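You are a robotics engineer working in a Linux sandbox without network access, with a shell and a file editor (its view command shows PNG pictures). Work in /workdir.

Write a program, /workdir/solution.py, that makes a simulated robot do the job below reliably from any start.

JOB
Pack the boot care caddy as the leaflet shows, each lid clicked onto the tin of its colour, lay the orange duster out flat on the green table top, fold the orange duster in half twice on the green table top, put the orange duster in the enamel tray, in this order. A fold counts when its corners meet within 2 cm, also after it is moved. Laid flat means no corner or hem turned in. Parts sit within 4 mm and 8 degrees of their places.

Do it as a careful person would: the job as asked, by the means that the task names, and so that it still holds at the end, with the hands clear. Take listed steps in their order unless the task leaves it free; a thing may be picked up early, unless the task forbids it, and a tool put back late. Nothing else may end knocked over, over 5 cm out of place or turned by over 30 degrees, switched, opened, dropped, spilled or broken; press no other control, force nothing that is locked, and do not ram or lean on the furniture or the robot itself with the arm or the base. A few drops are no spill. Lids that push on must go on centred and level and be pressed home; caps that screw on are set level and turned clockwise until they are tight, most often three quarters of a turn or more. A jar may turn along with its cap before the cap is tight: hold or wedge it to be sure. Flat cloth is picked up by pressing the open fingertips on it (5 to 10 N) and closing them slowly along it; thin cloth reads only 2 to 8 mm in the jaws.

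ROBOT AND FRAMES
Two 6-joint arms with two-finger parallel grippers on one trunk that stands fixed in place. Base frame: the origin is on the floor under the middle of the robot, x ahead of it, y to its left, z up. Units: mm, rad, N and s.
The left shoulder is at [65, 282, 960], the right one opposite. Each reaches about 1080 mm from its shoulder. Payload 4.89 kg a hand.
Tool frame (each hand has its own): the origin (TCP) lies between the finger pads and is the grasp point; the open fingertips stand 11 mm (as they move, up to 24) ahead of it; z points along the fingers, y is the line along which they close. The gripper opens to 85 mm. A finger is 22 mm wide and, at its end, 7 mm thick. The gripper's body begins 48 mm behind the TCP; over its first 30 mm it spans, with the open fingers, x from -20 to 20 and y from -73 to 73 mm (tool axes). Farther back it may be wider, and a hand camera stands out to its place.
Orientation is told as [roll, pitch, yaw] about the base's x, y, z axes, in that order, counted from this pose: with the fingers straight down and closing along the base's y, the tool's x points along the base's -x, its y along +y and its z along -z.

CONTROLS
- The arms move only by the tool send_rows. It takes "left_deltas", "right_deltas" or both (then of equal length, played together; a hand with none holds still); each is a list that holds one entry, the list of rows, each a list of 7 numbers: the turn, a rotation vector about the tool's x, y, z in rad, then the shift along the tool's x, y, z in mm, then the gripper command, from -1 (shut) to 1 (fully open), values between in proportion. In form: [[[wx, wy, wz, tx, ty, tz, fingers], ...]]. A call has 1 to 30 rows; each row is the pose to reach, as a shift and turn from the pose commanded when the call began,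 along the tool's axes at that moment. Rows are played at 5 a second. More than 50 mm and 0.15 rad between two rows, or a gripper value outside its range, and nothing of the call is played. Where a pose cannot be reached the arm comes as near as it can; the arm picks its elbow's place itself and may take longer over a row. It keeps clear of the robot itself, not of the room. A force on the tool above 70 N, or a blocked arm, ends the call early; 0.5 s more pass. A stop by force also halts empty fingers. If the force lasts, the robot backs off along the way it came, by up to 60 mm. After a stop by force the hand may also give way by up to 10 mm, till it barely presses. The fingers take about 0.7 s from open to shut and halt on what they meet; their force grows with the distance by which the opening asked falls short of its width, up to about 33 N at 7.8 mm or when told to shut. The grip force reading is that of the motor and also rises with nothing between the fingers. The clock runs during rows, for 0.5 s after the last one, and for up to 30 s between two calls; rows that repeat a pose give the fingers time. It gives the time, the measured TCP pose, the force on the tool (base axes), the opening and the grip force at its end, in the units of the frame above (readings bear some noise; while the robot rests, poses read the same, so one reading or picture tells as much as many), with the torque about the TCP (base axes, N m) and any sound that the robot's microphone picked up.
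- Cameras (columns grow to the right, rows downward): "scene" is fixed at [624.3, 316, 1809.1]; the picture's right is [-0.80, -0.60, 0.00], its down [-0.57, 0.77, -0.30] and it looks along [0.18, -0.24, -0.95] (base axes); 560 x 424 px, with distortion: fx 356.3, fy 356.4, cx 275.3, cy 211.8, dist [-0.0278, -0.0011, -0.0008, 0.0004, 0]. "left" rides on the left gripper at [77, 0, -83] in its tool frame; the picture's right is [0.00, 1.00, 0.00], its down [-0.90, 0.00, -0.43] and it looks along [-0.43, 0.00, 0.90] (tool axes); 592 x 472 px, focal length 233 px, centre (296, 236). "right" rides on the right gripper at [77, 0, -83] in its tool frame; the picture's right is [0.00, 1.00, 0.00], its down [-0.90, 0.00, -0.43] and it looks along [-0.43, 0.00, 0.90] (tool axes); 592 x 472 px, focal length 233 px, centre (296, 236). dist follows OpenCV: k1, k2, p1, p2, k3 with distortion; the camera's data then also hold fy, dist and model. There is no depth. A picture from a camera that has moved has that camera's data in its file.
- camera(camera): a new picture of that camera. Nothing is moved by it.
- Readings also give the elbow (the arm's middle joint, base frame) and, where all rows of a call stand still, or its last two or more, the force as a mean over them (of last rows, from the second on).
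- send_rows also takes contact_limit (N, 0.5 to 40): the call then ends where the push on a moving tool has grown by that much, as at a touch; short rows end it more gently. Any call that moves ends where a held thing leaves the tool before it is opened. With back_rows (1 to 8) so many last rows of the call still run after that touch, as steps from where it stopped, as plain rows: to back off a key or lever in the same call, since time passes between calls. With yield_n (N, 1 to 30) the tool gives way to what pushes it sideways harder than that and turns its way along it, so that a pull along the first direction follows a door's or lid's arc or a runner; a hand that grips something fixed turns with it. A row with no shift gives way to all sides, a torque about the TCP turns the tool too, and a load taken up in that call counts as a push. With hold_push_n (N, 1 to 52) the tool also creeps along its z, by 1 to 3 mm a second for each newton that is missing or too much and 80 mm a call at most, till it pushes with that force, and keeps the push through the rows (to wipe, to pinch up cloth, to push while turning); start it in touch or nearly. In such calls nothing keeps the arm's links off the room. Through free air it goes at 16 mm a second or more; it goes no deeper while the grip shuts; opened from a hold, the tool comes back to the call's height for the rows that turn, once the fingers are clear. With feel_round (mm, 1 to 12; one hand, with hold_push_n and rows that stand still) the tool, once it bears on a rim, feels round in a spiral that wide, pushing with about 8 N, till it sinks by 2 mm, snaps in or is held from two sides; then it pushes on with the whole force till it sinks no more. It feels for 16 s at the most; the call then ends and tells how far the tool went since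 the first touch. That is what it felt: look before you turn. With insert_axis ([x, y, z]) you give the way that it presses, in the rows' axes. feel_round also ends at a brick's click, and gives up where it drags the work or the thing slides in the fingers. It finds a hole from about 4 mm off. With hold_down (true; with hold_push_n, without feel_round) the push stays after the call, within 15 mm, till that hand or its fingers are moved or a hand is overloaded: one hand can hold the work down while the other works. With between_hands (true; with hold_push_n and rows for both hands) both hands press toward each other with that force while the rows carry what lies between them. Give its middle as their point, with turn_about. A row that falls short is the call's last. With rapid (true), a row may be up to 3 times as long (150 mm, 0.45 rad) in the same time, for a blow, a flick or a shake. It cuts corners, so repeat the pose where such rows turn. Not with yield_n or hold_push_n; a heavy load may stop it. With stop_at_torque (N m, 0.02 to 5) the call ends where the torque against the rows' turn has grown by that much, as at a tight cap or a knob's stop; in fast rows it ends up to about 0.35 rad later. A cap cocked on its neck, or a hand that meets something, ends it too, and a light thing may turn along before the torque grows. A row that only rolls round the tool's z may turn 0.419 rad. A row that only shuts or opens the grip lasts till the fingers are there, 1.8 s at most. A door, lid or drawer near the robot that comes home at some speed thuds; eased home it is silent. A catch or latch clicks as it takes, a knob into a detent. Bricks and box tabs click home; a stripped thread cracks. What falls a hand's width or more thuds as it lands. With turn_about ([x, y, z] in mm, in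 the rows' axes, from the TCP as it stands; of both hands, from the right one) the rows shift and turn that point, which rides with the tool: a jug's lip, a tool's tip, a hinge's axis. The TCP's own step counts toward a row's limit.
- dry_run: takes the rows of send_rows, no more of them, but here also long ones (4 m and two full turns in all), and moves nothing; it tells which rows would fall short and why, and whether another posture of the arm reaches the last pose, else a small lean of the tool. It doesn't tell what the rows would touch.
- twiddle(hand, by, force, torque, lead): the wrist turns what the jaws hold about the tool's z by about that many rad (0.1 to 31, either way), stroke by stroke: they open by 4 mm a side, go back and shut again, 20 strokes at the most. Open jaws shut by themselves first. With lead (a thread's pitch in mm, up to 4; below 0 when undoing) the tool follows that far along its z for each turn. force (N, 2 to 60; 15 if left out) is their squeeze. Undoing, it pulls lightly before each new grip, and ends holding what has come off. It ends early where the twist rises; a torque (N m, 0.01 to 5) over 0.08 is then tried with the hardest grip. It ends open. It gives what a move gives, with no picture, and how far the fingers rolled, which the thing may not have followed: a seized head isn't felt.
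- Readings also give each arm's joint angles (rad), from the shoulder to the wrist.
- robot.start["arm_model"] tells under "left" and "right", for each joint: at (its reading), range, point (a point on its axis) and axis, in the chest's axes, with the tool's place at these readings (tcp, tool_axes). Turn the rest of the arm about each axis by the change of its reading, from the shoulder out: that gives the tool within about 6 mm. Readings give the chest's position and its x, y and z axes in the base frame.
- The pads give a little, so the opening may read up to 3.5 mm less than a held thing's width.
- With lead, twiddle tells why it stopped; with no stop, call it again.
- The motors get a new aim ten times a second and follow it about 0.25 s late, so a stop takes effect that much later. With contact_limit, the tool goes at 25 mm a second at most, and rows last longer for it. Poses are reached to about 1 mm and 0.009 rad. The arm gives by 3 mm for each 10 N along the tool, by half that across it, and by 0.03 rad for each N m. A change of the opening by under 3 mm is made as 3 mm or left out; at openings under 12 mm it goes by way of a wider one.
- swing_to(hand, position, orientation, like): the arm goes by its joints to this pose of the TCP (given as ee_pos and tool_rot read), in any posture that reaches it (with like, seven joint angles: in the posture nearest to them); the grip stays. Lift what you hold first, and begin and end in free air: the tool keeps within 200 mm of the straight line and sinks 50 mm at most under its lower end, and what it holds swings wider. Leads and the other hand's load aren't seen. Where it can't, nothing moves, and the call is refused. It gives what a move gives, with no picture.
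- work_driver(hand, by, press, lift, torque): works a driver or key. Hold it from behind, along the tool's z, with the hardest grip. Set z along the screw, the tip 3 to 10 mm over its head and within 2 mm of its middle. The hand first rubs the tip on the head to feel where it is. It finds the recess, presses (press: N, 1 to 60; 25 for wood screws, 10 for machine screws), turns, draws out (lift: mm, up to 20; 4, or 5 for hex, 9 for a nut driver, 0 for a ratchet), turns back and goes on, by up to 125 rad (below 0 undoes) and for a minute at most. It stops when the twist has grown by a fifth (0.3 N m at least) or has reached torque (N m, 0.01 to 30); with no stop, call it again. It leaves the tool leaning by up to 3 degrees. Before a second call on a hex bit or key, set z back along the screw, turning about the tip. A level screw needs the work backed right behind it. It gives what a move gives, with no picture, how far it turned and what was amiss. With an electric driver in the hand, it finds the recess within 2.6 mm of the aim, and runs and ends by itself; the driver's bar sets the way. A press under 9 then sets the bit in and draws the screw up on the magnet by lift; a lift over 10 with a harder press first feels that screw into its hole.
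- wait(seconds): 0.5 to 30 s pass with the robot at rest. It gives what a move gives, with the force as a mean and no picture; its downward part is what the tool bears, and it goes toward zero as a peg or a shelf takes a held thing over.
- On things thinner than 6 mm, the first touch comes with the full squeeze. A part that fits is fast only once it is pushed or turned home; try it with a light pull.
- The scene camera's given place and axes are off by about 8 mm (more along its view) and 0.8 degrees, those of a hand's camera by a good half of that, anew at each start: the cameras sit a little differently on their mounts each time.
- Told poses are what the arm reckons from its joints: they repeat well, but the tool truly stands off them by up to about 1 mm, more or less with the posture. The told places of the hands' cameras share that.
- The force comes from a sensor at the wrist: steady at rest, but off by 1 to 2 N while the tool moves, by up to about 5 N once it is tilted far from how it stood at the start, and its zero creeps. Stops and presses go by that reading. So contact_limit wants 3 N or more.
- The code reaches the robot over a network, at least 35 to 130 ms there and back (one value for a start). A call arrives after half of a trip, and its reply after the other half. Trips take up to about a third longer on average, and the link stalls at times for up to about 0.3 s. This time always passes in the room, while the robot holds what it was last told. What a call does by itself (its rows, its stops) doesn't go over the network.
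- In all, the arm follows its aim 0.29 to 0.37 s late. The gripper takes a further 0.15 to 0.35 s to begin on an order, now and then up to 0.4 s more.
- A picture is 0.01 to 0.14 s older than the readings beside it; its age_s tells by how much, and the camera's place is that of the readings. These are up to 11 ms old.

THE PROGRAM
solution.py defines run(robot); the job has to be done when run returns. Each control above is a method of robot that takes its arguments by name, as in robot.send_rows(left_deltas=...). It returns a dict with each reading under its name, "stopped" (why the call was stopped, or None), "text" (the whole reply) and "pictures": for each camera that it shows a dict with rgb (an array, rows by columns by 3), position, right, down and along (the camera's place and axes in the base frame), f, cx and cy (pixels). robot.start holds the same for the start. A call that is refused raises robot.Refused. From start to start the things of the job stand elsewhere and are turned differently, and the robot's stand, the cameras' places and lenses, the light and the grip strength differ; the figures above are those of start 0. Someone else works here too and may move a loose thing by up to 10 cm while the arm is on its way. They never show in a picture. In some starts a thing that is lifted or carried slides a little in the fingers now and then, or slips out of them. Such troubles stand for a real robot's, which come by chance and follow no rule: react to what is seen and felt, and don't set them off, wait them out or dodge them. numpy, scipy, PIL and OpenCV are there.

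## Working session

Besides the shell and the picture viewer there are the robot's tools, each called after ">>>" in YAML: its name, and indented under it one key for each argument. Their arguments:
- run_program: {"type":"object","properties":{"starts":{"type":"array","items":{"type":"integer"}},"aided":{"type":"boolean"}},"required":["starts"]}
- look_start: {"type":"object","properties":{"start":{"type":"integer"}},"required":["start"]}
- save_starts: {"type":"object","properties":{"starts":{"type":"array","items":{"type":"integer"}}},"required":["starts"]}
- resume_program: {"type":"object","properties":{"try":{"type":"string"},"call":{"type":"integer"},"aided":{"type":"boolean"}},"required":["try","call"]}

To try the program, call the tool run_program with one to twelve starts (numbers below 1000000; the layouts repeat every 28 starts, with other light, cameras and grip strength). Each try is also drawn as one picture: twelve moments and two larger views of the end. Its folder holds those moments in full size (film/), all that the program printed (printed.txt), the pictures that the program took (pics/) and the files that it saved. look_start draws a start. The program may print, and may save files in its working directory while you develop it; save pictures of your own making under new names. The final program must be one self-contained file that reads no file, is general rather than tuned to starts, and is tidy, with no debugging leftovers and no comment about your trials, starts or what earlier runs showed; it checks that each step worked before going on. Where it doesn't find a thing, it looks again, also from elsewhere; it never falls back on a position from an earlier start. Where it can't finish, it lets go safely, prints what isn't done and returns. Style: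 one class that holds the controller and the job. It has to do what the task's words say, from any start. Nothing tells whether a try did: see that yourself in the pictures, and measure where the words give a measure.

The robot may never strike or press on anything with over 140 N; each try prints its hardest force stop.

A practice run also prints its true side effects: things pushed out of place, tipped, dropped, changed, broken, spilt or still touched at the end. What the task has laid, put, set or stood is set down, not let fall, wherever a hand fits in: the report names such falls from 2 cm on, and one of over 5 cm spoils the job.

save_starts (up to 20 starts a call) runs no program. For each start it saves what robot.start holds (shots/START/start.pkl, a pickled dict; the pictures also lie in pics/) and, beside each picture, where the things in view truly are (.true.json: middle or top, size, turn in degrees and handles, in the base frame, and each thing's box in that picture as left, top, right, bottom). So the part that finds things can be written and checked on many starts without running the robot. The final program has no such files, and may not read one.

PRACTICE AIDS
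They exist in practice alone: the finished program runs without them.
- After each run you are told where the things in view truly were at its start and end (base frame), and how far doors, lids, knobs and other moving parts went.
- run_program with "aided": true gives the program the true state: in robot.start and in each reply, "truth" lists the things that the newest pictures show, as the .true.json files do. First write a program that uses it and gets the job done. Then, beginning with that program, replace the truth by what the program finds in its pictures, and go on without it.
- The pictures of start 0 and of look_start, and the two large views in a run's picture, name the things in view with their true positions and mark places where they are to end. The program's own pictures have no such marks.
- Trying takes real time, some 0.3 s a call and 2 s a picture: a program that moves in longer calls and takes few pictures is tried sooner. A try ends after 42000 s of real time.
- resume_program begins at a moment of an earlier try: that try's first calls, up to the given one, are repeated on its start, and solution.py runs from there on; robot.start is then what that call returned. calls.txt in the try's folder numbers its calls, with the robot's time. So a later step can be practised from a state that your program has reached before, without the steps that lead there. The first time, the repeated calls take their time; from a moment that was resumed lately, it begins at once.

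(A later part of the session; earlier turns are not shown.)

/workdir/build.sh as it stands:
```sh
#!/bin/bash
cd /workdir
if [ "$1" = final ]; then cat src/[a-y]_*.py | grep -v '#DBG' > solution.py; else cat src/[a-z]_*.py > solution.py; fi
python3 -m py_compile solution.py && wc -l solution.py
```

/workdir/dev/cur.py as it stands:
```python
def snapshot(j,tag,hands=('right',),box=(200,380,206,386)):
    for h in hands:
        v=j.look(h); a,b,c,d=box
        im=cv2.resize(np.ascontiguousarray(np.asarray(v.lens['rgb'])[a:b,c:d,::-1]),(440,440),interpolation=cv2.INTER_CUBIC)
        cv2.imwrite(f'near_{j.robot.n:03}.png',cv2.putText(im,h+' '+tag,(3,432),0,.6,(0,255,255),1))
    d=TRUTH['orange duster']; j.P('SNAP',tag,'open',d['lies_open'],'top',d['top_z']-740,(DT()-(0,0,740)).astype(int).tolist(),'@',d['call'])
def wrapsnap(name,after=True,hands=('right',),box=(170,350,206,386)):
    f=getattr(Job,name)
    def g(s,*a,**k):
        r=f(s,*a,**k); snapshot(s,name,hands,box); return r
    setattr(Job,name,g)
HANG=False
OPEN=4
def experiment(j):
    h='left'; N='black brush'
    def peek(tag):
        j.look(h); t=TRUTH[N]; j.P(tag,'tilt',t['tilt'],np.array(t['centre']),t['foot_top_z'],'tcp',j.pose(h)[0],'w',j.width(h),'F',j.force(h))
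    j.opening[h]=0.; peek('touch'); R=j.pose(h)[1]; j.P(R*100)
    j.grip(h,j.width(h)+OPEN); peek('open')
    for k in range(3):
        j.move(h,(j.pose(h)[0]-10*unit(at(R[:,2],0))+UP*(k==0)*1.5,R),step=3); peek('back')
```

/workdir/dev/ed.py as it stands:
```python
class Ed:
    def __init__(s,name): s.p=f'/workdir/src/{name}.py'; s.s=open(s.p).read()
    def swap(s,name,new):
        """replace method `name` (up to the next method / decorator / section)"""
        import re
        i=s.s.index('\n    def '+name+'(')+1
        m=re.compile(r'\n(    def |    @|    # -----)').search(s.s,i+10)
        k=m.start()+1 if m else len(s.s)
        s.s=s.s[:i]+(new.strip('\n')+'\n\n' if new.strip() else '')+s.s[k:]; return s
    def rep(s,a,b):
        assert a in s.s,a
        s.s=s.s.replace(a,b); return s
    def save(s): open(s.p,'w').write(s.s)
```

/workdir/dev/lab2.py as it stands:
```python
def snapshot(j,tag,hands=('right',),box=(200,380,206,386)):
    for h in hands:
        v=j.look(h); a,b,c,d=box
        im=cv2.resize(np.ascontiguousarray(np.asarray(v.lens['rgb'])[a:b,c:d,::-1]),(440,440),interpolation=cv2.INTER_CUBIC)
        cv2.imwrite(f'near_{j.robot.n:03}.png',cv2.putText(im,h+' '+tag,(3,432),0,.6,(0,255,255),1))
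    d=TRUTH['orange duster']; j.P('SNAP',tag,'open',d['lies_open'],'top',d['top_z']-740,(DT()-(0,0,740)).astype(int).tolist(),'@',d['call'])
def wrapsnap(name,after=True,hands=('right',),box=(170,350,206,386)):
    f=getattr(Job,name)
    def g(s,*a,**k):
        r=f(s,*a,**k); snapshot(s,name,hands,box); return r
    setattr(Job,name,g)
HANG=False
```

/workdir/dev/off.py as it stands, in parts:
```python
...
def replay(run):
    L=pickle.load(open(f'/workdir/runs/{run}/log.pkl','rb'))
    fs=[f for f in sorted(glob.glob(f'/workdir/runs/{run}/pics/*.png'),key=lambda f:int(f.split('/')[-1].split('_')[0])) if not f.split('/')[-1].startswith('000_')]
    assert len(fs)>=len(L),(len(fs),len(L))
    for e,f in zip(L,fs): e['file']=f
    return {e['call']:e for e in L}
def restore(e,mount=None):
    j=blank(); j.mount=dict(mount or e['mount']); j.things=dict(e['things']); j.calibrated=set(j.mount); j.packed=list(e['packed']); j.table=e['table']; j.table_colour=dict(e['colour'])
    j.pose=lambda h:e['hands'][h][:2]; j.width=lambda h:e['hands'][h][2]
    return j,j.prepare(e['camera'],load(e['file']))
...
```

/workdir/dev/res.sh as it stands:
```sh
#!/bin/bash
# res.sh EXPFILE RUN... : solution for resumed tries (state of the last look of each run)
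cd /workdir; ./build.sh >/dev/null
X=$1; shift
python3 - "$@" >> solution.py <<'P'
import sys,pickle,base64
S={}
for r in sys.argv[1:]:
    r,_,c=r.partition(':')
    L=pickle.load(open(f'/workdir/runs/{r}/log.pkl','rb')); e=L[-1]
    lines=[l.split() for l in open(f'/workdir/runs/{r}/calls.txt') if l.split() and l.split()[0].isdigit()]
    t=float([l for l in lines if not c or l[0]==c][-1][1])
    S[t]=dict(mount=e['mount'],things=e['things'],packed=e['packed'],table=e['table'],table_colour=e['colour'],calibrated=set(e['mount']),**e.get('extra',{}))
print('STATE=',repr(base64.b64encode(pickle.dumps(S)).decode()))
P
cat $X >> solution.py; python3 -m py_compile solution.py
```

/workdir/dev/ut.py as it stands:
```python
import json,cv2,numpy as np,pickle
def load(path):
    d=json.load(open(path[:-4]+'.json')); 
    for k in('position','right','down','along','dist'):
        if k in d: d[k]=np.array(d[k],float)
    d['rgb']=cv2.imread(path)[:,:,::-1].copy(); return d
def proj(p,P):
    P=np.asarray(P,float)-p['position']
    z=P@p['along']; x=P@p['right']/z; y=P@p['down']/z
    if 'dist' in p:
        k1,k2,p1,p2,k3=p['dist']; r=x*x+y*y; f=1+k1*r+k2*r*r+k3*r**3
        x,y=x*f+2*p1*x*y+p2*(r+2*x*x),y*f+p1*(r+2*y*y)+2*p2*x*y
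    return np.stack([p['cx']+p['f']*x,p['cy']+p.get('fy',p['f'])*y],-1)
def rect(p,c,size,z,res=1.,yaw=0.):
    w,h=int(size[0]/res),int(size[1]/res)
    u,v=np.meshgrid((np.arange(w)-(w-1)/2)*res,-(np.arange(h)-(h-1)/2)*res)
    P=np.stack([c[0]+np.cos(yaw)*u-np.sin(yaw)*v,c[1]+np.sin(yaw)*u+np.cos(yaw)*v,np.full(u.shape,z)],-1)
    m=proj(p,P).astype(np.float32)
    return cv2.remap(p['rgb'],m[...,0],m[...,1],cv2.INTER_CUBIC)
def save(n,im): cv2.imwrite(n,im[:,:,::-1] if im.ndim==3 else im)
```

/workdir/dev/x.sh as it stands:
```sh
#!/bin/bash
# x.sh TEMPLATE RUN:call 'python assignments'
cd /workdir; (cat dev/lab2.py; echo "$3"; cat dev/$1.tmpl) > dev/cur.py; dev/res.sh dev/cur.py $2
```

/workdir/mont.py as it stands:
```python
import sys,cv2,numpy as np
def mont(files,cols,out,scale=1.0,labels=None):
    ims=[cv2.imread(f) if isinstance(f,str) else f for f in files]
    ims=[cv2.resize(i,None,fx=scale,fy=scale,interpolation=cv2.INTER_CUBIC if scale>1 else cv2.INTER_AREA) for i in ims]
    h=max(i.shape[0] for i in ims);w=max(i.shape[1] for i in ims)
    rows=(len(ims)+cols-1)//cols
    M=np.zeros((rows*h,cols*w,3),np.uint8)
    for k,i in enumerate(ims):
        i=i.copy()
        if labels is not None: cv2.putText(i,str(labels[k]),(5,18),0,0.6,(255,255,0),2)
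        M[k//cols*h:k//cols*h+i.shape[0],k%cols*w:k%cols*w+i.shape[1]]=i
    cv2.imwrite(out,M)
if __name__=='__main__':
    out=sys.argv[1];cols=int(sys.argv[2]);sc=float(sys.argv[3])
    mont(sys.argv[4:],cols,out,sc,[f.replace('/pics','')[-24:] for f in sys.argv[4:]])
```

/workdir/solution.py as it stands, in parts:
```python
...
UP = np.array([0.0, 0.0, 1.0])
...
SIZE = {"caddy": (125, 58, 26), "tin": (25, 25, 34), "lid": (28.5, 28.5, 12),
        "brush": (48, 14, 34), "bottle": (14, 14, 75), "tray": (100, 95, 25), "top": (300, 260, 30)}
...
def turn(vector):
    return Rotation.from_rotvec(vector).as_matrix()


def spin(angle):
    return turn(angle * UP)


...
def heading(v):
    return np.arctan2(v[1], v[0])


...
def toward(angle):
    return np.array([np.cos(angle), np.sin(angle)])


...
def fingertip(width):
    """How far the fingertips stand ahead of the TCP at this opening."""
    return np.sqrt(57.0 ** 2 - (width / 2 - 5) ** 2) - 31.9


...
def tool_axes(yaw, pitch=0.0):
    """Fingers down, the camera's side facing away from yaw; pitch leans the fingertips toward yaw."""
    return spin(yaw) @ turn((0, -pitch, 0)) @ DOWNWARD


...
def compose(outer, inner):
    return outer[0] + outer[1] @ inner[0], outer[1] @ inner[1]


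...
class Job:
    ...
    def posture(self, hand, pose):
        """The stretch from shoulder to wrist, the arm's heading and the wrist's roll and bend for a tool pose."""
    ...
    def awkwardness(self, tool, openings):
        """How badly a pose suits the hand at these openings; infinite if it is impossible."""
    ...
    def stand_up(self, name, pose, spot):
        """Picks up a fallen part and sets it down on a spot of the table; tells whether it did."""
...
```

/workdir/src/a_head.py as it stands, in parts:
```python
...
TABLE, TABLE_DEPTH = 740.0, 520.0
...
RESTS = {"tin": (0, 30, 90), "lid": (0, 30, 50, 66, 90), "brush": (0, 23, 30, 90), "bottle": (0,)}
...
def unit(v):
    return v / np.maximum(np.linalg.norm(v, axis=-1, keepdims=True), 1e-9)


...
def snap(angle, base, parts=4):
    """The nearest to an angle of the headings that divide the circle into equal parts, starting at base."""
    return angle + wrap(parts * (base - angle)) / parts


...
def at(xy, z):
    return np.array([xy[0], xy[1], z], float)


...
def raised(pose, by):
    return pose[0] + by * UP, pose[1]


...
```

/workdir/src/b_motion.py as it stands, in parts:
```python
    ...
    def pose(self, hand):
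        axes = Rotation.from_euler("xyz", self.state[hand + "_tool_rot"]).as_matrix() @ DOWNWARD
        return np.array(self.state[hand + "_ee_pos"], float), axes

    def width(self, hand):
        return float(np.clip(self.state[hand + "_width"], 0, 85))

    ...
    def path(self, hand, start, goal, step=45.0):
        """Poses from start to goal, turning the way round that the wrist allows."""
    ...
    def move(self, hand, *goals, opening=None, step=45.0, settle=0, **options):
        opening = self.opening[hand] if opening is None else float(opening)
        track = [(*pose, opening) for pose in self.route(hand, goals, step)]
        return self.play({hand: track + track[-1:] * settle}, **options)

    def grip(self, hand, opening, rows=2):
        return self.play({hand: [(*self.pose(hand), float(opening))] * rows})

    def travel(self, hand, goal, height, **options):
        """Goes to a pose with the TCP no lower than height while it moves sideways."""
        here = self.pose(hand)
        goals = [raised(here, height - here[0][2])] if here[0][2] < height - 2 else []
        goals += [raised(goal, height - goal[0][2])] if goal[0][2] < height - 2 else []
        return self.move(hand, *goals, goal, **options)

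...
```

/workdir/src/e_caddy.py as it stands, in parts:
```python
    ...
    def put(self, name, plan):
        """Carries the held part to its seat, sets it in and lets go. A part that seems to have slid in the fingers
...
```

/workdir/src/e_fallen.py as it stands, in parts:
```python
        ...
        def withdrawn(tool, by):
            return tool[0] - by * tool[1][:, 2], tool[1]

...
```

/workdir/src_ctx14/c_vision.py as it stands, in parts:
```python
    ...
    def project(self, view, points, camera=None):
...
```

>>> resume_program:
  try: "083_start352"
  call: 489
  aided: true

```text
start 352: the program ran to its end; ended at 925 s after 9 calls; force stops 0; side effects: none; picture: runs/084_start352/film.png
truly, at the start (base frame, mm): boot care caddy middle [390.0, 502.0, 753.0], turned 174.0 degrees; black polish tin middle [329.0, 377.0, 757.0], turned -131.0 degrees; red polish tin middle [705.0, 268.0, 757.0], turned -172.0 degrees; green polish tin middle [361.0, 247.0, 757.0], turned -103.0 degrees; black shoe brush middle [572.0, 257.0, 757.0], turned 99.0 degrees; yellow shoe brush middle [359.0, 309.0, 757.0], turned -3.0 degrees; leather oil bottle middle [648.0, 386.0, 777.0], turned -17.0 degrees; black tin lid middle [447.0, 171.0, 746.0], turned -31.0 degrees; red tin lid middle [318.0, 157.0, 746.0], turned 13.0 degrees; green tin lid middle [472.0, 321.0, 746.0], turned -122.0 degrees; orange duster middle [1020.0, 445.0, 762.0], its own corners [[944.0, 520.0, 744.0], [1028.0, 547.0, 751.0], [1024.0, 371.0, 762.0], [937.0, 374.0, 745.0]], 25% lying open; green table top top [960.0, 350.0, 740.0], turned 0.0 degrees; tray top [923.0, 227.0, 744.0], turned 7.0 degrees; leaflet middle [495.0, 684.0, 873.0], turned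 0.0 degrees
truly, at the end (base frame, mm): boot care caddy middle [390.0, 502.0, 753.0], turned 174.0 degrees; black polish tin middle [478.0, 469.0, 769.0], turned -148.0 degrees; red polish tin middle [412.0, 478.0, 769.0], turned -120.0 degrees; black shoe brush middle [681.0, 498.0, 754.0], turned -130.0 degrees; leather oil bottle middle [648.0, 386.0, 777.0], turned -17.0 degrees; black tin lid middle [478.0, 469.0, 783.0], turned -71.0 degrees; red tin lid middle [412.0, 478.0, 783.0], turned -111.0 degrees; green tin lid middle [344.0, 485.0, 783.0], turned -143.0 degrees; orange duster middle [1020.0, 445.0, 762.0], its own corners [[944.0, 520.0, 744.0], [1028.0, 547.0, 751.0], [1024.0, 371.0, 762.0], [937.0, 374.0, 745.0]], 25% lying open; tray top [923.0, 227.0, 744.0], turned 7.0 degrees; enamel tray middle [923.0, 227.0, 752.0], turned 7.0 degrees; leaflet middle [495.0, 684.0, 873.0], turned 0.0 degrees
```

```bash
cd /workdir; cut -c1-200 runs/084*/dbg.txt; python3 mont.py v/a.png 3 0.8 $(ls runs/083*/pics/*left.png | sed -n 3p) $(ls runs/084*/pics/*left.png | tail -5)
```

```text
  1 t=918 r=24 touch tilt 23 [700. 478. 767.] [745.0, 789.0] tcp [709.3 462.4 775.6] w 34.1 F [0.8 1.7 8.4]
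  1 t=918 r=24 [[-66.8 -31.9 -67.3]
 [-74.3  23.7  62.5]
 [ -4.   91.8 -39.5]]
  3 t=920 r=26 open tilt 85 [681. 498. 754.] [738.0, 769.0] tcp [709.1 463.1 777.3] w 36.8 F [-1.3  3.7 12.2]
  5 t=922 r=28 back tilt 85 [681. 498. 754.] [738.0, 769.0] tcp [717.  455.6 778. ] w 37.6 F [1.2 2.4 8.3]
  7 t=923 r=29 back tilt 85 [681. 498. 754.] [738.0, 769.0] tcp [724.4 449.  777.8] w 37.2 F [0.5 2.4 9.9]
  9 t=925 r=31 back tilt 85 [681. 498. 754.] [738.0, 769.0] tcp [731.5 441.8 777.7] w 38.0 F [0.9 1.8 6.7]
```

View /workdir/v/a.png

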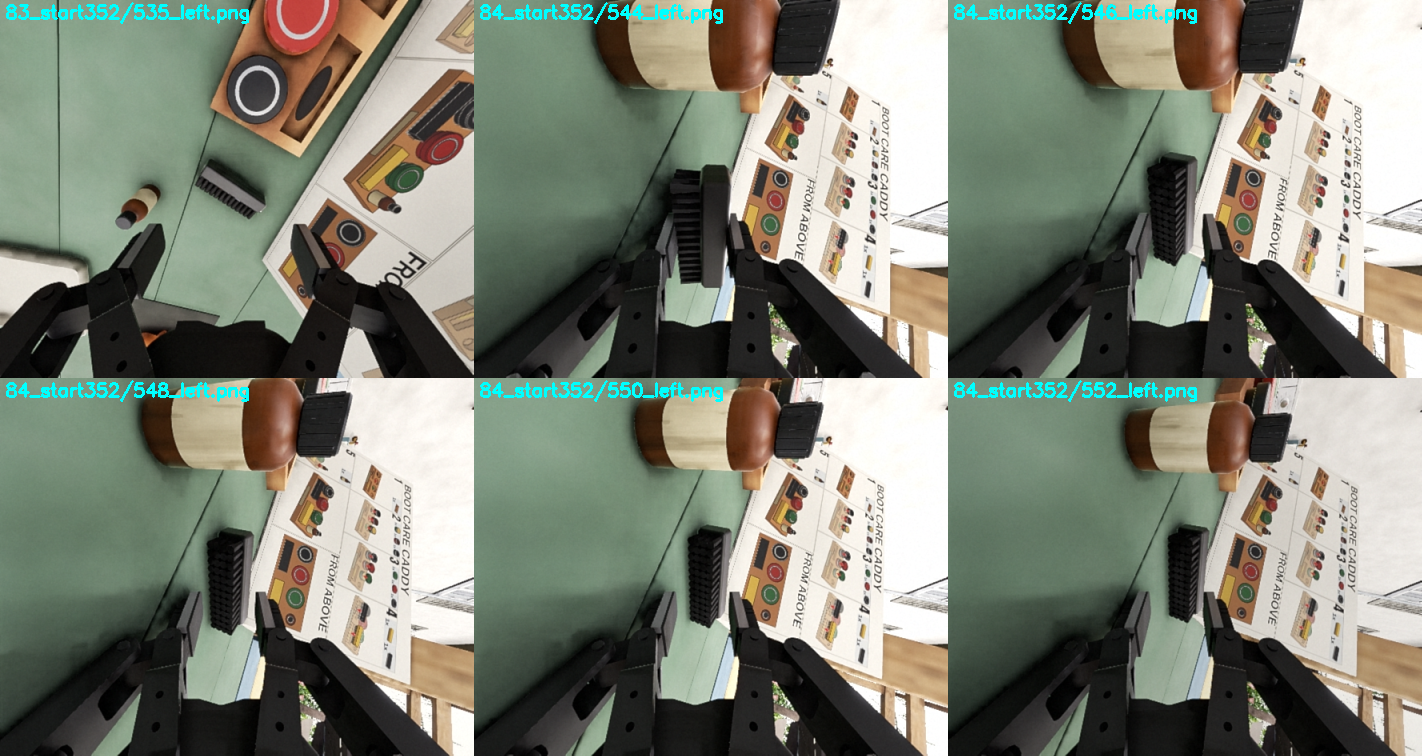

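```bash
cd /workdir; cat > /tmp/e6.py <<'E'
import sys; sys.path.insert(0,'/workdir/dev')
from ed import Ed
e=Ed('e_fallen')
e.rep("raised(put, 3 + 6 * abs(put[1][2, 1])), [grip.span + 4]","raised(put, 2), [grip.span + 6]").rep("> -0.34","> -0.42")
e.rep('''        if caught and abs(put[1][2, 1]) > 0.7:
            self.grip(hand, self.width(hand) + 4)
            self.move(hand, (self.pose(hand)[0] - 30 * unit(at(put[1][:, 2], 0)), put[1]), step=3)
        else:
            self.grip(hand, min(max(self.width(hand), grip.span) + 8, 85))
''','''        self.grip(hand, min(max(self.width(hand), grip.span) + 18 - 11 * abs(put[1][2, 1]), 85))
''')
e.rep("raised(self.pose(hand), 2))","raised(self.pose(hand), 1))")
e.rep('''snap(aside, np.pi / 2, 2 if goal < 1 else 4) if shape == "brush" else aside''','''snap(aside, 0, 2 if goal in goals else 4) if shape == "brush" else aside''')
e.rep('''        for goal in [goal for goal in np.radians(RESTS[shape]) if goal == 0 or goal < tilt - 0.3] + [snap(tilt, 0)]:
''','''        goals = [goal for goal in np.radians(RESTS[shape]) if goal <= max(tilt - 0.3, 0) or shape == "brush"]
        for goal in goals + [snap(tilt, 0)]:
''')
e.rep("self.travel(hand, withdrawn(grip.take, 45), TABLE + 145,","self.travel(hand, withdrawn(grip.take, 60), TABLE + 160,").rep("withdrawn(self.pose(hand), 45), step=15)","withdrawn(self.pose(hand), 60), step=15)")
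e.save()
Ed('a_head').rep('"brush": (0, 23, 30, 90)','"brush": (0, 87)').save()
E
python3 /tmp/e6.py; dev/x.sh x35 "080_start352:477" 'NAME="black brush";NR=3'
```

```text
(no output)
```

>>> resume_program:
  try: "080_start352"
  call: 477
  aided: true

```text
start 352: the program ran to its end; ended at 1301 s after 140 calls; force stops 0; side effects: none; picture: runs/085_start352/film.png
truly, at the start (base frame, mm): boot care caddy middle [390.0, 502.0, 753.0], turned 174.0 degrees; black polish tin middle [329.0, 377.0, 757.0], turned -131.0 degrees; red polish tin middle [705.0, 268.0, 757.0], turned -172.0 degrees; green polish tin middle [361.0, 247.0, 757.0], turned -103.0 degrees; black shoe brush middle [572.0, 257.0, 757.0], turned 99.0 degrees; yellow shoe brush middle [359.0, 309.0, 757.0], turned -3.0 degrees; leather oil bottle middle [648.0, 386.0, 777.0], turned -17.0 degrees; black tin lid middle [447.0, 171.0, 746.0], turned -31.0 degrees; red tin lid middle [318.0, 157.0, 746.0], turned 13.0 degrees; green tin lid middle [472.0, 321.0, 746.0], turned -122.0 degrees; orange duster middle [1020.0, 445.0, 762.0], its own corners [[944.0, 520.0, 744.0], [1028.0, 547.0, 751.0], [1024.0, 371.0, 762.0], [937.0, 374.0, 745.0]], 25% lying open; green table top top [960.0, 350.0, 740.0], turned 0.0 degrees; tray top [923.0, 227.0, 744.0], turned 7.0 degrees; leaflet middle [495.0, 684.0, 873.0], turned 0.0 degrees
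truly, at the end (base frame, mm): boot care caddy middle [390.0, 502.0, 753.0], turned 174.0 degrees; black shoe brush middle [713.0, 484.0, 787.0], turned -173.0 degrees; leather oil bottle middle [648.0, 386.0, 777.0], turned -17.0 degrees; black tin lid middle [478.0, 469.0, 783.0], turned -71.0 degrees; orange duster middle [1020.0, 445.0, 762.0], its own corners [[944.0, 520.0, 744.0], [1028.0, 547.0, 751.0], [1024.0, 371.0, 762.0], [937.0, 374.0, 745.0]], 25% lying open; green table top top [960.0, 350.0, 740.0], turned 0.0 degrees; tray top [923.0, 227.0, 744.0], turned 7.0 degrees; enamel tray middle [923.0, 227.0, 752.0], turned 7.0 degrees
```

```bash
cd /workdir; dev/stray.sh 085; grep -h "righting\|caught\|stood" runs/085*/dbg.txt | cut -c1-250
```

```text
===== 085_start352
1 black brush: >7 t85 z-3 (-205,-8) L0.93,d3,t86 g0 F(-0.1,w0.0) >18 t85 z-3 (-227,-28) L0.74,d3,t87 g87 T(0.3,w34.1) s1.3 = True
29 black brush: >35 t82 z30 (-322,-16) L0.40 L0.22 L0.28 L0.43 L0.30 L0.05 L0.29 L0.14 L0.33 = False
84 black brush: L0.41 L0.31 L0.24 L0.48 L0.29 L0.27 L0.23 L0.02 L0.32 = False L0.00
  7 t=898 r=17 righting black brush [(array([580.2, 455.1, 781.4]), array([ 29.5, -36.8,   0. ])), (array([718.1, 440.2, 769.3]), array([45.7, 27.8, -0. ]))] 28
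 10 t=916 r=29 caught black brush False [ 0.3  0.4 -0.1] F [-0.1 -0.1 -0.7] w 0.0
 18 t=930 r=46 righting black brush [(array([620.5, 493.5, 772.1]), array([39. , -2.3,  0. ])), (array([719.9, 467.2, 799.4]), array([51. ,  4.8, -0. ]))] 34
 22 t=950 r=59 caught black brush True [0.2 0.5 0.3] F [1.2 0.3 2.5] w 34.1
 25 t=960 r=70 stood black brush [-0.5 -0.2  1.3] F [0.2 1.2 5.1] w 34.1
```

```bash
cd /workdir; cat > /tmp/e7.py <<'E'
import sys; sys.path.insert(0,'/workdir/dev')
from ed import Ed
e=Ed('e_fallen')
e.rep("if score > 0.62 else None","if score > 0.53 else None")
e.swap('grips_on','''
    def grips_on(self, shape, middle, axes):
        """Ways to grip a part that lies anyhow, the best first, each with the axes that the part takes on in the jaws."""
        (half_x, half_y, height), chance, grips = SIZE[shape], np.random.default_rng(0), []
        shallowest, skew = (0, 0.8) if shape == "brush" else (4, 0.25)
        for _ in range(20000):
            side, width = spin(np.pi * (chance.integers(2) if shape == "brush" else chance.uniform(0, 2))), 2 * half_y
            if shape != "bottle" and chance.random() < 0.3:
                side, width = side @ turn((chance.choice([-1, 1]) * np.pi / 2, 0, 0)), height
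            pitch, roll = chance.uniform(-np.pi, np.pi), chance.integers(2) * chance.uniform(-skew, skew)
            tool = axes @ side @ tool_axes(0, pitch) @ turn((roll, 0, 0))
            if tool[2, 2] > -0.42 or abs(tool[2, 1]) > 0.7:
                continue
            span = width * np.cos(roll) + (2 * half_y + min(height, 34) - width) * abs(np.sin(roll))
            core = axes @ (chance.uniform(-1, 1, 3) * (0.8 * (half_x - half_y), 0, min(height / 2 - 4, 13)))
            pad = np.array([chance.uniform(-7, 7), core @ tool[:, 1], fingertip(width) - chance.uniform(shallowest, 14)])
            take, spare = (middle + core - tool @ pad, tool), chance.choice([8, 18])
            off = np.linalg.norm(take[0] + (fingertip(width) - shallowest - 3) * tool[:, 2] - middle)
            cost = self.awkwardness(take, (span, span + spare)) + 20 * abs(tool[2, 1]) + 40 * abs(roll) + 1.1 * off - spare / 2
            if cost < np.inf:
                grips.append(SimpleNamespace(cost=cost, take=take, axes=turn(roll * tool[:, 0]) @ axes, square=abs(roll) < 0.25,
                                             width=width, span=span, spare=spare))
        return sorted(grips, key=lambda grip: grip.cost)
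''')
e.swap('plan_righting','''
    def plan_righting(self, shape, pose, spot):
        """A grip on a part that lies anyhow and the motion that sets it on a spot, as upright as can be."""
        half_x, half_y, height = SIZE[shape]
        middle, tilt = pose[0] + height / 2 * pose[1][:, 2], np.arccos(np.clip(pose[1][2, 2], -1, 1))
        grips = self.grips_on(shape, middle, pose[1])
        gains = [goal for goal in np.radians(RESTS[shape]) if goal <= max(tilt - 0.3, 0) or shape == "brush"]
        for goal, gain in [(goal, True) for goal in gains] + [(snap(tilt, 0), False)]:
            best = np.inf, None
            for grip in grips:
                aside = heading(-grip.take[1][:, 2] @ grip.axes)
                aside = toward(snap(aside, 0, 2 if gain else 4) if shape == "brush" else aside)
                righting = Rotation.align_vectors([UP], [grip.axes @ at(np.sin(goal) * aside, np.cos(goal))])[0].as_matrix()
                level = TABLE + np.linalg.norm(aside * (half_x, half_y)) * np.sin(goal) + abs(np.cos(goal)) * height / 2
                if grip.cost - 8 > best[0] or (righting @ grip.take[1])[2, 2] > -0.42 or gain > grip.square:
                    continue
                for yaw in np.radians(np.arange(0, 360, 20)):
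                    twist = spin(yaw) @ righting
                    motion = at(spot, level) - twist @ middle, twist
                    put = compose(motion, grip.take)
                    cost = (grip.cost + self.awkwardness(raised(put, 2), [grip.span + 6])
                            + abs(abs(self.posture(self.packer, put)[2]) - 1.2))
                    if cost < best[0]:
                        best = cost, (grip, put, compose(motion, (middle - height / 2 * grip.axes[:, 2], grip.axes)))
            if best[1]:
                self.P('goal', np.degrees(goal), len(grips))  #DBG
                return best[1]
        return None
''')
e.rep('''"""A grip on a part that lies anyhow and the motion that sets it on a spot, as upright as can be."""''','''"""A grip on a part that lies anyhow, and the poses of the tool and the part when that is set on a spot,
        as upright as can be."""''')
e.rep('''sets it down on a spot of the table; tells whether it did."""''','''sets it down on a spot of the table; gives its pose there."""''')
e.rep('''            return False
        grip, put = way''','''            return None
        grip, put, rest = way''')
e.rep("        return caught\n","        return rest if caught else None\n")
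e.rep('''                if centred and self.stand_up(name, pose, spot):
                    self.things''','''                pose = centred and self.stand_up(name, pose, spot)
                if pose:
                    for _ in range(2):
                        pose = pose and pose[1][2, 2] < 0.2 and self.stand_up(name, pose, spot)
                    self.things''')
e.save()
E
python3 /tmp/e7.py; ./build.sh && cat dev/x34.tmpl >> solution.py; sed -i "s/^        j.P('RESULT',name,j.pack(name))/        ok=j.pack(name); j.P('RESULT',name,ok)\n        if not ok: break/; s/^    orig=Job.sight_seat; dropped=set()/    orig=Job.sight_seat; dropped={'black tin','green tin','black lid','red lid'}/" solution.py; tail -14 solution.py
```

```text
2501 solution.py
def fresh(j):
    rng=np.random.default_rng(int(abs(j.robot.start['left_ee_pos'][0])*10))
    orig=Job.sight_seat; dropped={'black tin','green tin','black lid','red lid'}
    def sight_seat(self,name,plan,held):
        if name not in dropped:
            dropped.add(name); self.P('DROP',name); drop(self,name,plan,rng,rng.integers(3)); return None
        return orig(self,name,plan,held)
    Job.sight_seat=sight_seat
    j.survey()
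    for name in SEATS:
        if shape_of(name)=='lid' and name.replace('lid','tin') not in j.packed: continue
        ok=j.pack(name); j.P('RESULT',name,ok)
        if not ok: break
        if time.time()-T0>1500: break
```

>>> run_program:
  starts: [338,343,347,355,362]
  aided: true

```text
start 338: the program ran to its end; ended at 1312 s after 677 calls; force stops 0; side effects: none; picture: runs/086_start338/film.png
truly, at the start (base frame, mm): boot care caddy middle [942.0, 282.0, 753.0], turned 109.0 degrees; black polish tin middle [738.0, 312.0, 757.0], turned -85.0 degrees; red polish tin middle [792.0, 214.0, 757.0], turned -20.0 degrees; green polish tin middle [744.0, 393.0, 757.0], turned -94.0 degrees; black shoe brush middle [768.0, 32.0, 757.0], turned -99.0 degrees; yellow shoe brush middle [803.0, 355.0, 757.0], turned -93.0 degrees; leather oil bottle middle [677.0, 49.0, 777.0], turned -119.0 degrees; black tin lid middle [662.0, 130.0, 746.0], turned -9.0 degrees; red tin lid middle [644.0, 373.0, 746.0], turned -20.0 degrees; green tin lid middle [671.0, 235.0, 746.0], turned -93.0 degrees; orange duster middle [952.0, -349.0, 764.0], its own corners [[1026.0, -280.0, 747.0], [1032.0, -348.0, 744.0], [849.0, -342.0, 741.0], [935.0, -259.0, 747.0]], 28% lying open; green table top top [850.0, -260.0, 740.0], turned -90.0 degrees; tray top [740.0, -289.0, 744.0], turned -97.0 degrees; enamel tray middle [740.0, -289.0, 752.0], turned -97.0 degrees
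truly, at the end (base frame, mm): boot care caddy middle [943.0, 282.0, 753.0], turned 108.0 degrees; black polish tin middle [952.0, 187.0, 769.0], turned -110.0 degrees; red polish tin middle [931.0, 251.0, 769.0], turned -20.0 degrees; black shoe brush middle [997.0, 235.0, 769.0], turned -72.0 degrees; yellow shoe brush middle [874.0, 383.0, 780.0], turned 142.0 degrees; leather oil bottle middle [799.0, 172.0, 777.0], turned 105.0 degrees; black tin lid middle [952.0, 187.0, 783.0], turned 3.0 degrees; red tin lid middle [931.0, 251.0, 783.0], turned -55.0 degrees; green tin lid middle [908.0, 315.0, 783.0], turned -120.0 degrees; orange duster middle [952.0, -349.0, 764.0], its own corners [[1026.0, -280.0, 747.0], [1032.0, -348.0, 744.0], [849.0, -342.0, 741.0], [935.0, -259.0, 747.0]], 28% lying open; green table top top [850.0, -260.0, 740.0], turned -90.0 degrees; tray top [740.0, -289.0, 744.0], turned -97.0 degrees; leaflet middle [1179.0, 214.0, 873.0], turned -89.0 degrees; enamel tray middle [740.0, -289.0, 752.0], turned -97.0 degrees

start 343: the program ran to its end; ended at 1479 s after 690 calls; force stops 0; side effects: none; picture: runs/086_start343/film.png
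truly, at the start (base frame, mm): boot care caddy middle [920.0, 197.0, 753.0], turned -87.0 degrees; black polish tin middle [727.0, 201.0, 757.0], turned -132.0 degrees; red polish tin middle [748.0, 375.0, 757.0], turned -93.0 degrees; green polish tin middle [731.0, -2.0, 757.0], turned -80.0 degrees; black shoe brush middle [862.0, -13.0, 757.0], turned 97.0 degrees; yellow shoe brush middle [823.0, 370.0, 757.0], turned -90.0 degrees; leather oil bottle middle [808.0, 238.0, 777.0], turned -107.0 degrees; black tin lid middle [721.0, 111.0, 746.0], turned -117.0 degrees; red tin lid middle [656.0, 418.0, 746.0], turned 38.0 degrees; green tin lid middle [696.0, 303.0, 746.0], turned -93.0 degrees; orange duster middle [951.0, -336.0, 763.0], its own corners [[1000.0, -258.0, 744.0], [1024.0, -321.0, 750.0], [863.0, -336.0, 741.0], [894.0, -251.0, 745.0]], 23% lying open; green table top top [850.0, -260.0, 740.0], turned -90.0 degrees; tray top [746.0, -376.0, 744.0], turned -81.0 degrees; enamel tray middle [746.0, -376.0, 752.0], turned -81.0 degrees
truly, at the end (base frame, mm): boot care caddy middle [920.0, 197.0, 753.0], turned -87.0 degrees; black polish tin middle [938.0, 290.0, 769.0], turned -123.0 degrees; red polish tin middle [942.0, 222.0, 769.0], turned 35.0 degrees; green polish tin middle [945.0, 154.0, 769.0], turned -58.0 degrees; black shoe brush middle [882.0, 258.0, 769.0], turned -87.0 degrees; yellow shoe brush middle [730.0, 17.0, 754.0], turned -81.0 degrees; leather oil bottle middle [753.0, 209.0, 754.0], turned -42.0 degrees; black tin lid middle [938.0, 290.0, 783.0], turned -108.0 degrees; red tin lid middle [942.0, 222.0, 783.0], turned -13.0 degrees; green tin lid middle [945.0, 154.0, 783.0], turned -95.0 degrees; orange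 duster middle [951.0, -336.0, 763.0], its own corners [[1000.0, -258.0, 744.0], [1024.0, -321.0, 750.0], [863.0, -336.0, 741.0], [894.0, -251.0, 745.0]], 23% lying open; green table top top [850.0, -260.0, 740.0], turned -90.0 degrees; tray top [746.0, -376.0, 744.0], turned -81.0 degrees; leaflet middle [1133.0, 72.0, 873.0], turned -100.0 degrees; enamel tray middle [746.0, -376.0, 752.0], turned -81.0 degrees

start 347: the program ran to its end; ended at 745 s after 412 calls; force stops 0; side effects: none; picture: runs/086_start347/film.png
truly, at the start (base frame, mm): boot care caddy middle [917.0, 186.0, 753.0], turned -92.0 degrees; black polish tin middle [770.0, -9.0, 757.0], turned -104.0 degrees; red polish tin middle [668.0, 138.0, 757.0], turned -89.0 degrees; green polish tin middle [753.0, 159.0, 757.0], turned -52.0 degrees; black shoe brush middle [785.0, 323.0, 757.0], turned 172.0 degrees; yellow shoe brush middle [803.0, 402.0, 757.0], turned -33.0 degrees; leather oil bottle middle [649.0, -71.0, 777.0], turned -125.0 degrees; black tin lid middle [649.0, 217.0, 746.0], turned -9.0 degrees; red tin lid middle [648.0, 374.0, 746.0], turned -104.0 degrees; green tin lid middle [659.0, 293.0, 746.0], turned -90.0 degrees; orange duster middle [939.0, -324.0, 765.0], its own corners [[1007.0, -254.0, 744.0], [1018.0, -316.0, 749.0], [845.0, -329.0, 741.0], [915.0, -247.0, 748.0]], 25% lying open; green table top top [850.0, -260.0, 740.0], turned -90.0 degrees; tray top [739.0, -307.0, 744.0], turned -99.0 degrees; enamel tray middle [739.0, -307.0, 752.0], turned -99.0 degrees
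truly, at the end (base frame, mm): boot care caddy middle [918.0, 186.0, 753.0], turned -92.0 degrees; black polish tin middle [944.0, 277.0, 769.0], turned -77.0 degrees; red polish tin middle [941.0, 209.0, 769.0], turned -79.0 degrees; green polish tin middle [939.0, 141.0, 769.0], turned -46.0 degrees; black shoe brush middle [886.0, 249.0, 769.0], turned 87.0 degrees; yellow shoe brush middle [880.0, 125.0, 769.0], turned 88.0 degrees; leather oil bottle middle [935.0, 82.0, 789.0], turned -37.0 degrees; black tin lid middle [944.0, 277.0, 783.0], turned -42.0 degrees; red tin lid middle [941.0, 209.0, 783.0], turned -125.0 degrees; green tin lid middle [939.0, 141.0, 783.0], turned 98.0 degrees; orange duster middle [939.0, -324.0, 765.0], its own corners [[1007.0, -254.0, 744.0], [1018.0, -316.0, 749.0], [845.0, -329.0, 741.0], [915.0, -247.0, 748.0]], 25% lying open; green table top top [850.0, -260.0, 740.0], turned -90.0 degrees; tray top [739.0, -307.0, 744.0], turned -99.0 degrees; leaflet middle [1142.0, 166.0, 873.0], turned -89.0 degrees; enamel tray middle [739.0, -307.0, 752.0], turned -99.0 degrees

start 355: the program ran to its end; ended at 723 s after 415 calls; force stops 0; side effects: none; picture: runs/086_start355/film.png
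truly, at the start (base frame, mm): boot care caddy middle [969.0, 362.0, 753.0], turned -78.0 degrees; black polish tin middle [765.0, 204.0, 757.0], turned 37.0 degrees; red polish tin middle [852.0, 43.0, 757.0], turned 48.0 degrees; green polish tin middle [707.0, 409.0, 757.0], turned -85.0 degrees; black shoe brush middle [854.0, 159.0, 757.0], turned 109.0 degrees; yellow shoe brush middle [792.0, 389.0, 757.0], turned -77.0 degrees; leather oil bottle middle [657.0, 175.0, 777.0], turned -33.0 degrees; black tin lid middle [668.0, 246.0, 746.0], turned -90.0 degrees; red tin lid middle [620.0, 460.0, 746.0], turned -179.0 degrees; green tin lid middle [622.0, 342.0, 746.0], turned -139.0 degrees; orange duster middle [943.0, -335.0, 762.0], its own corners [[1015.0, -256.0, 749.0], [1008.0, -320.0, 757.0], [835.0, -334.0, 741.0], [924.0, -246.0, 745.0]], 27% lying open; green table top top [850.0, -210.0, 740.0], turned -90.0 degrees; tray top [715.0, -183.0, 744.0], turned -97.0 degrees; enamel tray middle [715.0, -183.0, 752.0], turned -97.0 degrees
truly, at the end (base frame, mm): boot care caddy middle [971.0, 358.0, 753.0], turned -78.0 degrees; black polish tin middle [975.0, 453.0, 769.0], turned 54.0 degrees; red polish tin middle [987.0, 387.0, 769.0], turned 172.0 degrees; green polish tin middle [1002.0, 321.0, 769.0], turned -89.0 degrees; black shoe brush middle [926.0, 410.0, 769.0], turned -78.0 degrees; yellow shoe brush middle [950.0, 291.0, 769.0], turned -78.0 degrees; leather oil bottle middle [1013.0, 262.0, 789.0], turned 51.0 degrees; black tin lid middle [975.0, 453.0, 783.0], turned -36.0 degrees; red tin lid middle [987.0, 387.0, 783.0], turned 151.0 degrees; green tin lid middle [1002.0, 321.0, 783.0], turned 57.0 degrees; orange duster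 middle [943.0, -335.0, 762.0], its own corners [[1015.0, -256.0, 749.0], [1008.0, -320.0, 757.0], [835.0, -334.0, 741.0], [924.0, -246.0, 745.0]], 27% lying open; green table top top [850.0, -210.0, 740.0], turned -90.0 degrees; tray top [715.0, -183.0, 744.0], turned -97.0 degrees; leaflet middle [1169.0, 232.0, 873.0], turned -90.0 degrees; roller wing nut middle [790.0, -675.0, 883.0], turned -90.0 degrees; end collar middle [790.0, -675.0, 866.0], turned -90.0 degrees

start 362: the program ran to its end; ended at 638 s after 383 calls; force stops 0; side effects: none; picture: runs/086_start362/film.png
truly, at the start (base frame, mm): boot care caddy middle [447.0, 510.0, 753.0], turned -149.0 degrees; black polish tin middle [256.0, 471.0, 757.0], turned 92.0 degrees; red polish tin middle [417.0, 298.0, 757.0], turned 1.0 degrees; green polish tin middle [250.0, 324.0, 757.0], turned -26.0 degrees; black shoe brush middle [545.0, 334.0, 757.0], turned 164.0 degrees; yellow shoe brush middle [367.0, 368.0, 757.0], turned 179.0 degrees; leather oil bottle middle [335.0, 318.0, 777.0], turned 123.0 degrees; black tin lid middle [524.0, 222.0, 746.0], turned 120.0 degrees; red tin lid middle [269.0, 226.0, 746.0], turned 165.0 degrees; green tin lid middle [410.0, 211.0, 746.0], turned 18.0 degrees; orange duster middle [970.0, 499.0, 764.0], its own corners [[906.0, 569.0, 744.0], [968.0, 591.0, 744.0], [960.0, 415.0, 760.0], [877.0, 482.0, 744.0]], 26% lying open; green table top top [910.0, 400.0, 740.0], turned 0.0 degrees; tray top [957.0, 314.0, 744.0], turned 0.0 degrees; leaflet middle [445.0, 734.0, 873.0], turned 0.0 degrees
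truly, at the end (base frame, mm): boot care caddy middle [447.0, 510.0, 753.0], turned -149.0 degrees; black polish tin middle [537.0, 539.0, 769.0], turned 75.0 degrees; red polish tin middle [479.0, 504.0, 769.0], turned 37.0 degrees; green polish tin middle [421.0, 468.0, 769.0], turned -7.0 degrees; black shoe brush middle [483.0, 573.0, 769.0], turned -149.0 degrees; yellow shoe brush middle [377.0, 509.0, 769.0], turned 31.0 degrees; leather oil bottle middle [370.0, 438.0, 789.0], turned 116.0 degrees; black tin lid middle [537.0, 539.0, 783.0], turned 162.0 degrees; red tin lid middle [479.0, 504.0, 783.0], turned -152.0 degrees; green tin lid middle [421.0, 468.0, 783.0], turned -137.0 degrees; orange duster middle [970.0, 499.0, 764.0], its own corners [[906.0, 569.0, 744.0], [968.0, 591.0, 744.0], [960.0, 415.0, 760.0], [877.0, 482.0, 744.0]], 26% lying open; green table top top [910.0, 400.0, 740.0], turned 0.0 degrees; tray top [957.0, 314.0, 744.0], turned 0.0 degrees; leaflet middle [445.0, 734.0, 873.0], turned 0.0 degrees
```

```bash
cd /workdir; dev/stray.sh 086 | sed -E 's/( L-?0\.[0-4][0-9]){2,}/ L../g' | cut -c1-560
```

```text
===== 086_start338 = True
37 red tin: = True = True = True = True
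113 green lid: >162 t180 z0 (-30,101) L1.21,d2,t177 L1.15,d1,t179 g90 T(0.1,w56.0) s-1.3 g0 T(0.6,w56.8) s0.9 = True
209 black brush: >248 t85 z-3 (-97,141) L0.69,d4,t85 g87 T(0.8,w33.9) s5.4 g0 T(0.5,w28.1) s7.7 = True
284 yellow brush: = True
298 oil bottle: slip >411 t90 z-24 (39,155) L1.60,d1,t90 g0 T(0.7,w27.5) s-0.3 = False
===== 086_start343 = True
42 red tin: >91 t180 z0 (-69,-89) L1.42,d5,t166 g90 T(0.1,w51.2) s2.1 g0 T(0.4,w50.9) s2.4 = True = True = True = True
178 green lid: >227 t53 z20 (-12,-66) L1.81,d1,t130 g66 T(0.4,w56.3) s-1.5 >279 t180 z0 (-96,-185) L1.16,d1,t179 g90 T(0.4,w56.3) s0.6 g0 F(0.,w0.0) >336 t180 z0 (-131,-165) L1.45,d1,t179 g90 T(0.3,w56.3) s-1.7 g0 F(0.5,w0.0) >393 t180 z0 (-105,-167) L1.24,d1,t179 g90 T(0.5,w56.3) s-0.3 g0 T(-0.2,w56.3) s0.9 = True
432 black brush: >457 t180 z0 (-44,-93) L.. L0.65,d9,t162 L0.54,d2,t0 g0 T(0.2,w25.3) s0.7 = True
510 yellow brush: >539 t89 z13 (116,-85) L0.60,d94,t7 g0 F(-0.4,w0.0) L0.54,d90,t9 g0 F(0.1,w0.0) L0.53 L0.45 L0.54,d87,t43 L0.51 L0.47 L0.59,d3,t29 L0.63,d3,t12 g0 T(0.6,w33.9) s3.9 >636 t85 z-3 (171,-198) L0.36 L0.55,d183,t44 L.. = False
===== 086_start347 = True
28 red tin: = True = True = True = True
106 green lid: >155 t23 z36 (25,-16) L2.20,d2,t26 g0 T(0.1,w56.4) s1.5 = True
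186 black brush: >215 t85 z-3 (-75,-96) L0.80,d4,t84 g87 T(-0.2,w34.0) s2.5 g0 T(-0.,w28.0) s7.9 = True
251 yellow brush: >300 t0 z26 (40,-42) L1.10,d2,t10 g0 T(0.3,w29.2) s-1.3 = True
327 oil bottle: >376 t90 z-24 (195,-103) L1.67,d1,t92 L1.74,d0,t93 g90 T(0.1,w27.6) s0.8 g0 T(0.6,w27.6) s-0.6 = True
===== 086_start355 = True
28 red tin: >77 t90 z8 (-66,-103) L0.94,d1,t90 L1.03,d2,t90 g0 T(-0.7,w49.9) s2.6 = True = True = True = True
166 green lid: >215 t43 z18 (12,-70) L2.00,d2,t41 g0 T(0.6,w56.7) s0.5 = True
246 black brush: >274 t0 z0 (12,-76) L0.93,d10,t8 g0 F(8.7,w0.0) >285 t0 z0 (11,-73) L1.04,d4,t2 g0 T(-0.,w27.9) s2.7 = True
312 yellow brush: = True
343 oil bottle: >392 t90 z-24 (110,-118) L1.76,d0,t92 g0 T(0.7,w27.9) s0.4 = True
===== 086_start362 = True
28 red tin: >77 t90 z8 (30,87) L1.15,d1,t93 g0 T(-0.1,w50.4) s0.6 = True = True = True = True
154 green lid: >203 t49 z19 (75,67) L1.82,d1,t49 g0 T(-0.1,w56.4) s2.3 = True
234 black brush: = True
260 yellow brush: >285 t24 z17 (149,9) L1.10,d4,t18 g0 T(0.4,w28.1) s0.6 = True
312 oil bottle: >361 t90 z-24 (155,154) L1.80,d1,t92 g0 T(0.6,w28.1) s0.6 = True
```

```bash
cd /workdir; awk '$1>=284 && $1<=345' runs/086_start338/dbg.txt | cut -c1-190 | head -30; python3 - <<'E'
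import sys; sys.path.insert(0,'dev')
from off import *
ims=[]
for run,cs,n in [('086_start338',(288,299),'yellow brush'),('086_start343',(534,540),'yellow brush'),('086_start343',(631,643),'yellow brush')]:
    R=replay(run)
    for k in [k for k in R if cs[0]<=k<=cs[1]][:4]:
        j,v=restore(R[k]); p=j.project(v,np.array(R[k]['truth'][n]['centre'])); M=np.array([[1.6,0,160-1.6*p[0]],[0,1.6,160-1.6*p[1]]])
        ims.append(cv2.putText(cv2.warpAffine(np.ascontiguousarray(np.asarray(v.lens['rgb'])[...,::-1]),M,(320,320),flags=cv2.INTER_CUBIC),str(k),(3,14),0,.5,(0,255,255),1))
ims+=[ims[0]*0]*(-len(ims)%4)
cv2.imwrite('v/a.png',np.vstack([np.hstack(ims[k:k+4]) for k in range(0,len(ims),4)]))
E
```

```text
284 t=515 r=477 TOOK yellow brush pitch 0 hold [ 0.   0.  43.4] room 22.0 3.8 roll 0.0 w 28.1 err [-0.5 -1.2  0. ] yaw -0.2 tilt 0.0/0 @284
284 t=515 r=477 DROP yellow brush
287 t=521 r=482  caddy ('sup 0.76 shown 0.42', 'err [-0.5 -0.4  0. ] yaw -0.4 tilt 0.0/0 @287')
287 t=521 r=482  SITS yellow brush e 0.62 s 0.49 shown 1.00 col 0.81 d [ 1.1 -2.   0. ] err [ 61.9 -23.5 -11. ] yaw -74.4 tilt 0.0/85 @287
289 t=524 r=484  caddy ('sup 0.80 shown 0.40', 'err [-0.6 -0.5  0. ] yaw -0.5 tilt 0.0/0 @289')
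289 t=524 r=484  SITS yellow brush e 0.46 s 0.68 shown 1.00 col 0.75 d [2.1 2.2 0. ] err [ 61.9 -23.5 -11. ] yaw -74.5 tilt 0.0/85 @289
291 t=526 r=486  caddy ('sup 0.78 shown 0.40', 'err [-0.6 -0.4  0. ] yaw -0.4 tilt 0.0/0 @291')
291 t=526 r=486  SITS yellow brush e 0.67 s 0.47 shown 1.00 col 0.81 d [ 1.2 -1.9  0. ] err [ 61.8 -23.5 -11. ] yaw -74.4 tilt 0.0/85 @291
293 t=529 r=488  caddy ('sup 0.76 shown 0.32', 'err [-0.4 -0.2  0. ] yaw -0.5 tilt 0.0/0 @293')
293 t=529 r=488  SITS yellow brush e 0.45 s 0.68 shown 1.00 col 0.75 d [2.1 2.3 0. ] err [ 62.2 -23.3 -11. ] yaw -74.5 tilt 0.0/85 @293
293 t=529 r=488 RESULT yellow brush True
298 t=538 r=494 TOOK oil bottle pitch 0 hold [ 0.   0.  51.4] room 372.2 13.5 roll 0.0 w 28.1 err [ 0.1 -0.8  0.5] yaw 0.0 tilt 0.0/0 @298
298 t=538 r=494 DROP oil bottle
301 t=544 r=499  caddy ('sup 0.83 shown 0.42', 'err [-0.3 -0.4  0. ] yaw -0.3 tilt 0.0/0 @301')
301 t=544 r=499  SITS oil bottle e 0.95 s 0.28 shown 1.00 col 0.00 d [-0.2 -2.7  0. ] err [63.9 98.1 12.5] yaw 0.0 tilt 0.0/0 @301
303 t=547 r=501  caddy ('sup 0.84 shown 0.27', 'err [-0.2 -0.5  0. ] yaw -0.3 tilt 0.0/0 @303')
303 t=547 r=501  SITS oil bottle e 1.03 s 0.32 shown 1.00 col 0.00 d [-0.1  0.6  0. ] err [63.9 98.1 12.5] yaw 0.0 tilt 0.0/0 @303
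308 t=556 r=508 TOOK oil bottle pitch 0 hold [ 0.   0.  51.4] room 36.8 13.5 roll 0.0 w 28.1 err [ 0.6 -0.1 -0.5] yaw 0.0 tilt 0.0/0 @308
311 t=560 r=511  caddy ('sup 0.87 shown 0.41', 'err [-0.3 -0.4  0. ] yaw -0.3 tilt 0.0/0 @311')
311 t=560 r=511  SITS oil bottle e 1.00 s 0.29 shown 1.00 col 0.00 d [ 0.1 -3.7  0. ] err [60.9 94.1 12.5] yaw 0.0 tilt 0.0/0 @311
313 t=562 r=513  caddy ('sup 0.85 shown 0.28', 'err [-0.4 -0.4  0. ] yaw -0.3 tilt 0.0/0 @313')
313 t=562 r=513  SITS oil bottle e 0.94 s 0.37 shown 1.00 col 0.00 d [ 1.8 -2.7  0. ] err [60.8 94.2 12.5] yaw 0.0 tilt 0.0/0 @313
320 t=572 r=521 TOOK oil bottle pitch 0 hold [ 0.   0.  51.4] room 32.4 13.5 roll 0.0 w 27.5 err [ 0.4 -0.3 -0.5] yaw 0.0 tilt 0.0/0 @320
322 t=575 r=525  inhand oil bottle e 0.61 s 0.73 d [-0.2 -0.5 -0. ] 0.0 | e 0.58 s 0.74 d [ 0.3 -0.5 -0.7] -0.0 | exp err [ 0.4 -0.4  0.2] yaw 0.0 tilt 0.3/0 @322
322 t=575 r=525  caddy None
324 t=577 r=527  caddy None
326 t=578 r=529  caddy None
329 t=583 r=535 touch oil bottle [ 0.5  1.  17.1] F [ 0.7 -0.3  1.9] w 27.5
330 t=584 r=537 pushed oil bottle [ 0.2  1.1 17.1] F [ 0.5 -0.8 10.1] w 27.5
331 t=601 r=565 felt oil bottle [-1.8 -4.1 17.3] F [ 3.1 -0.8  6.7] w 27.5
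```

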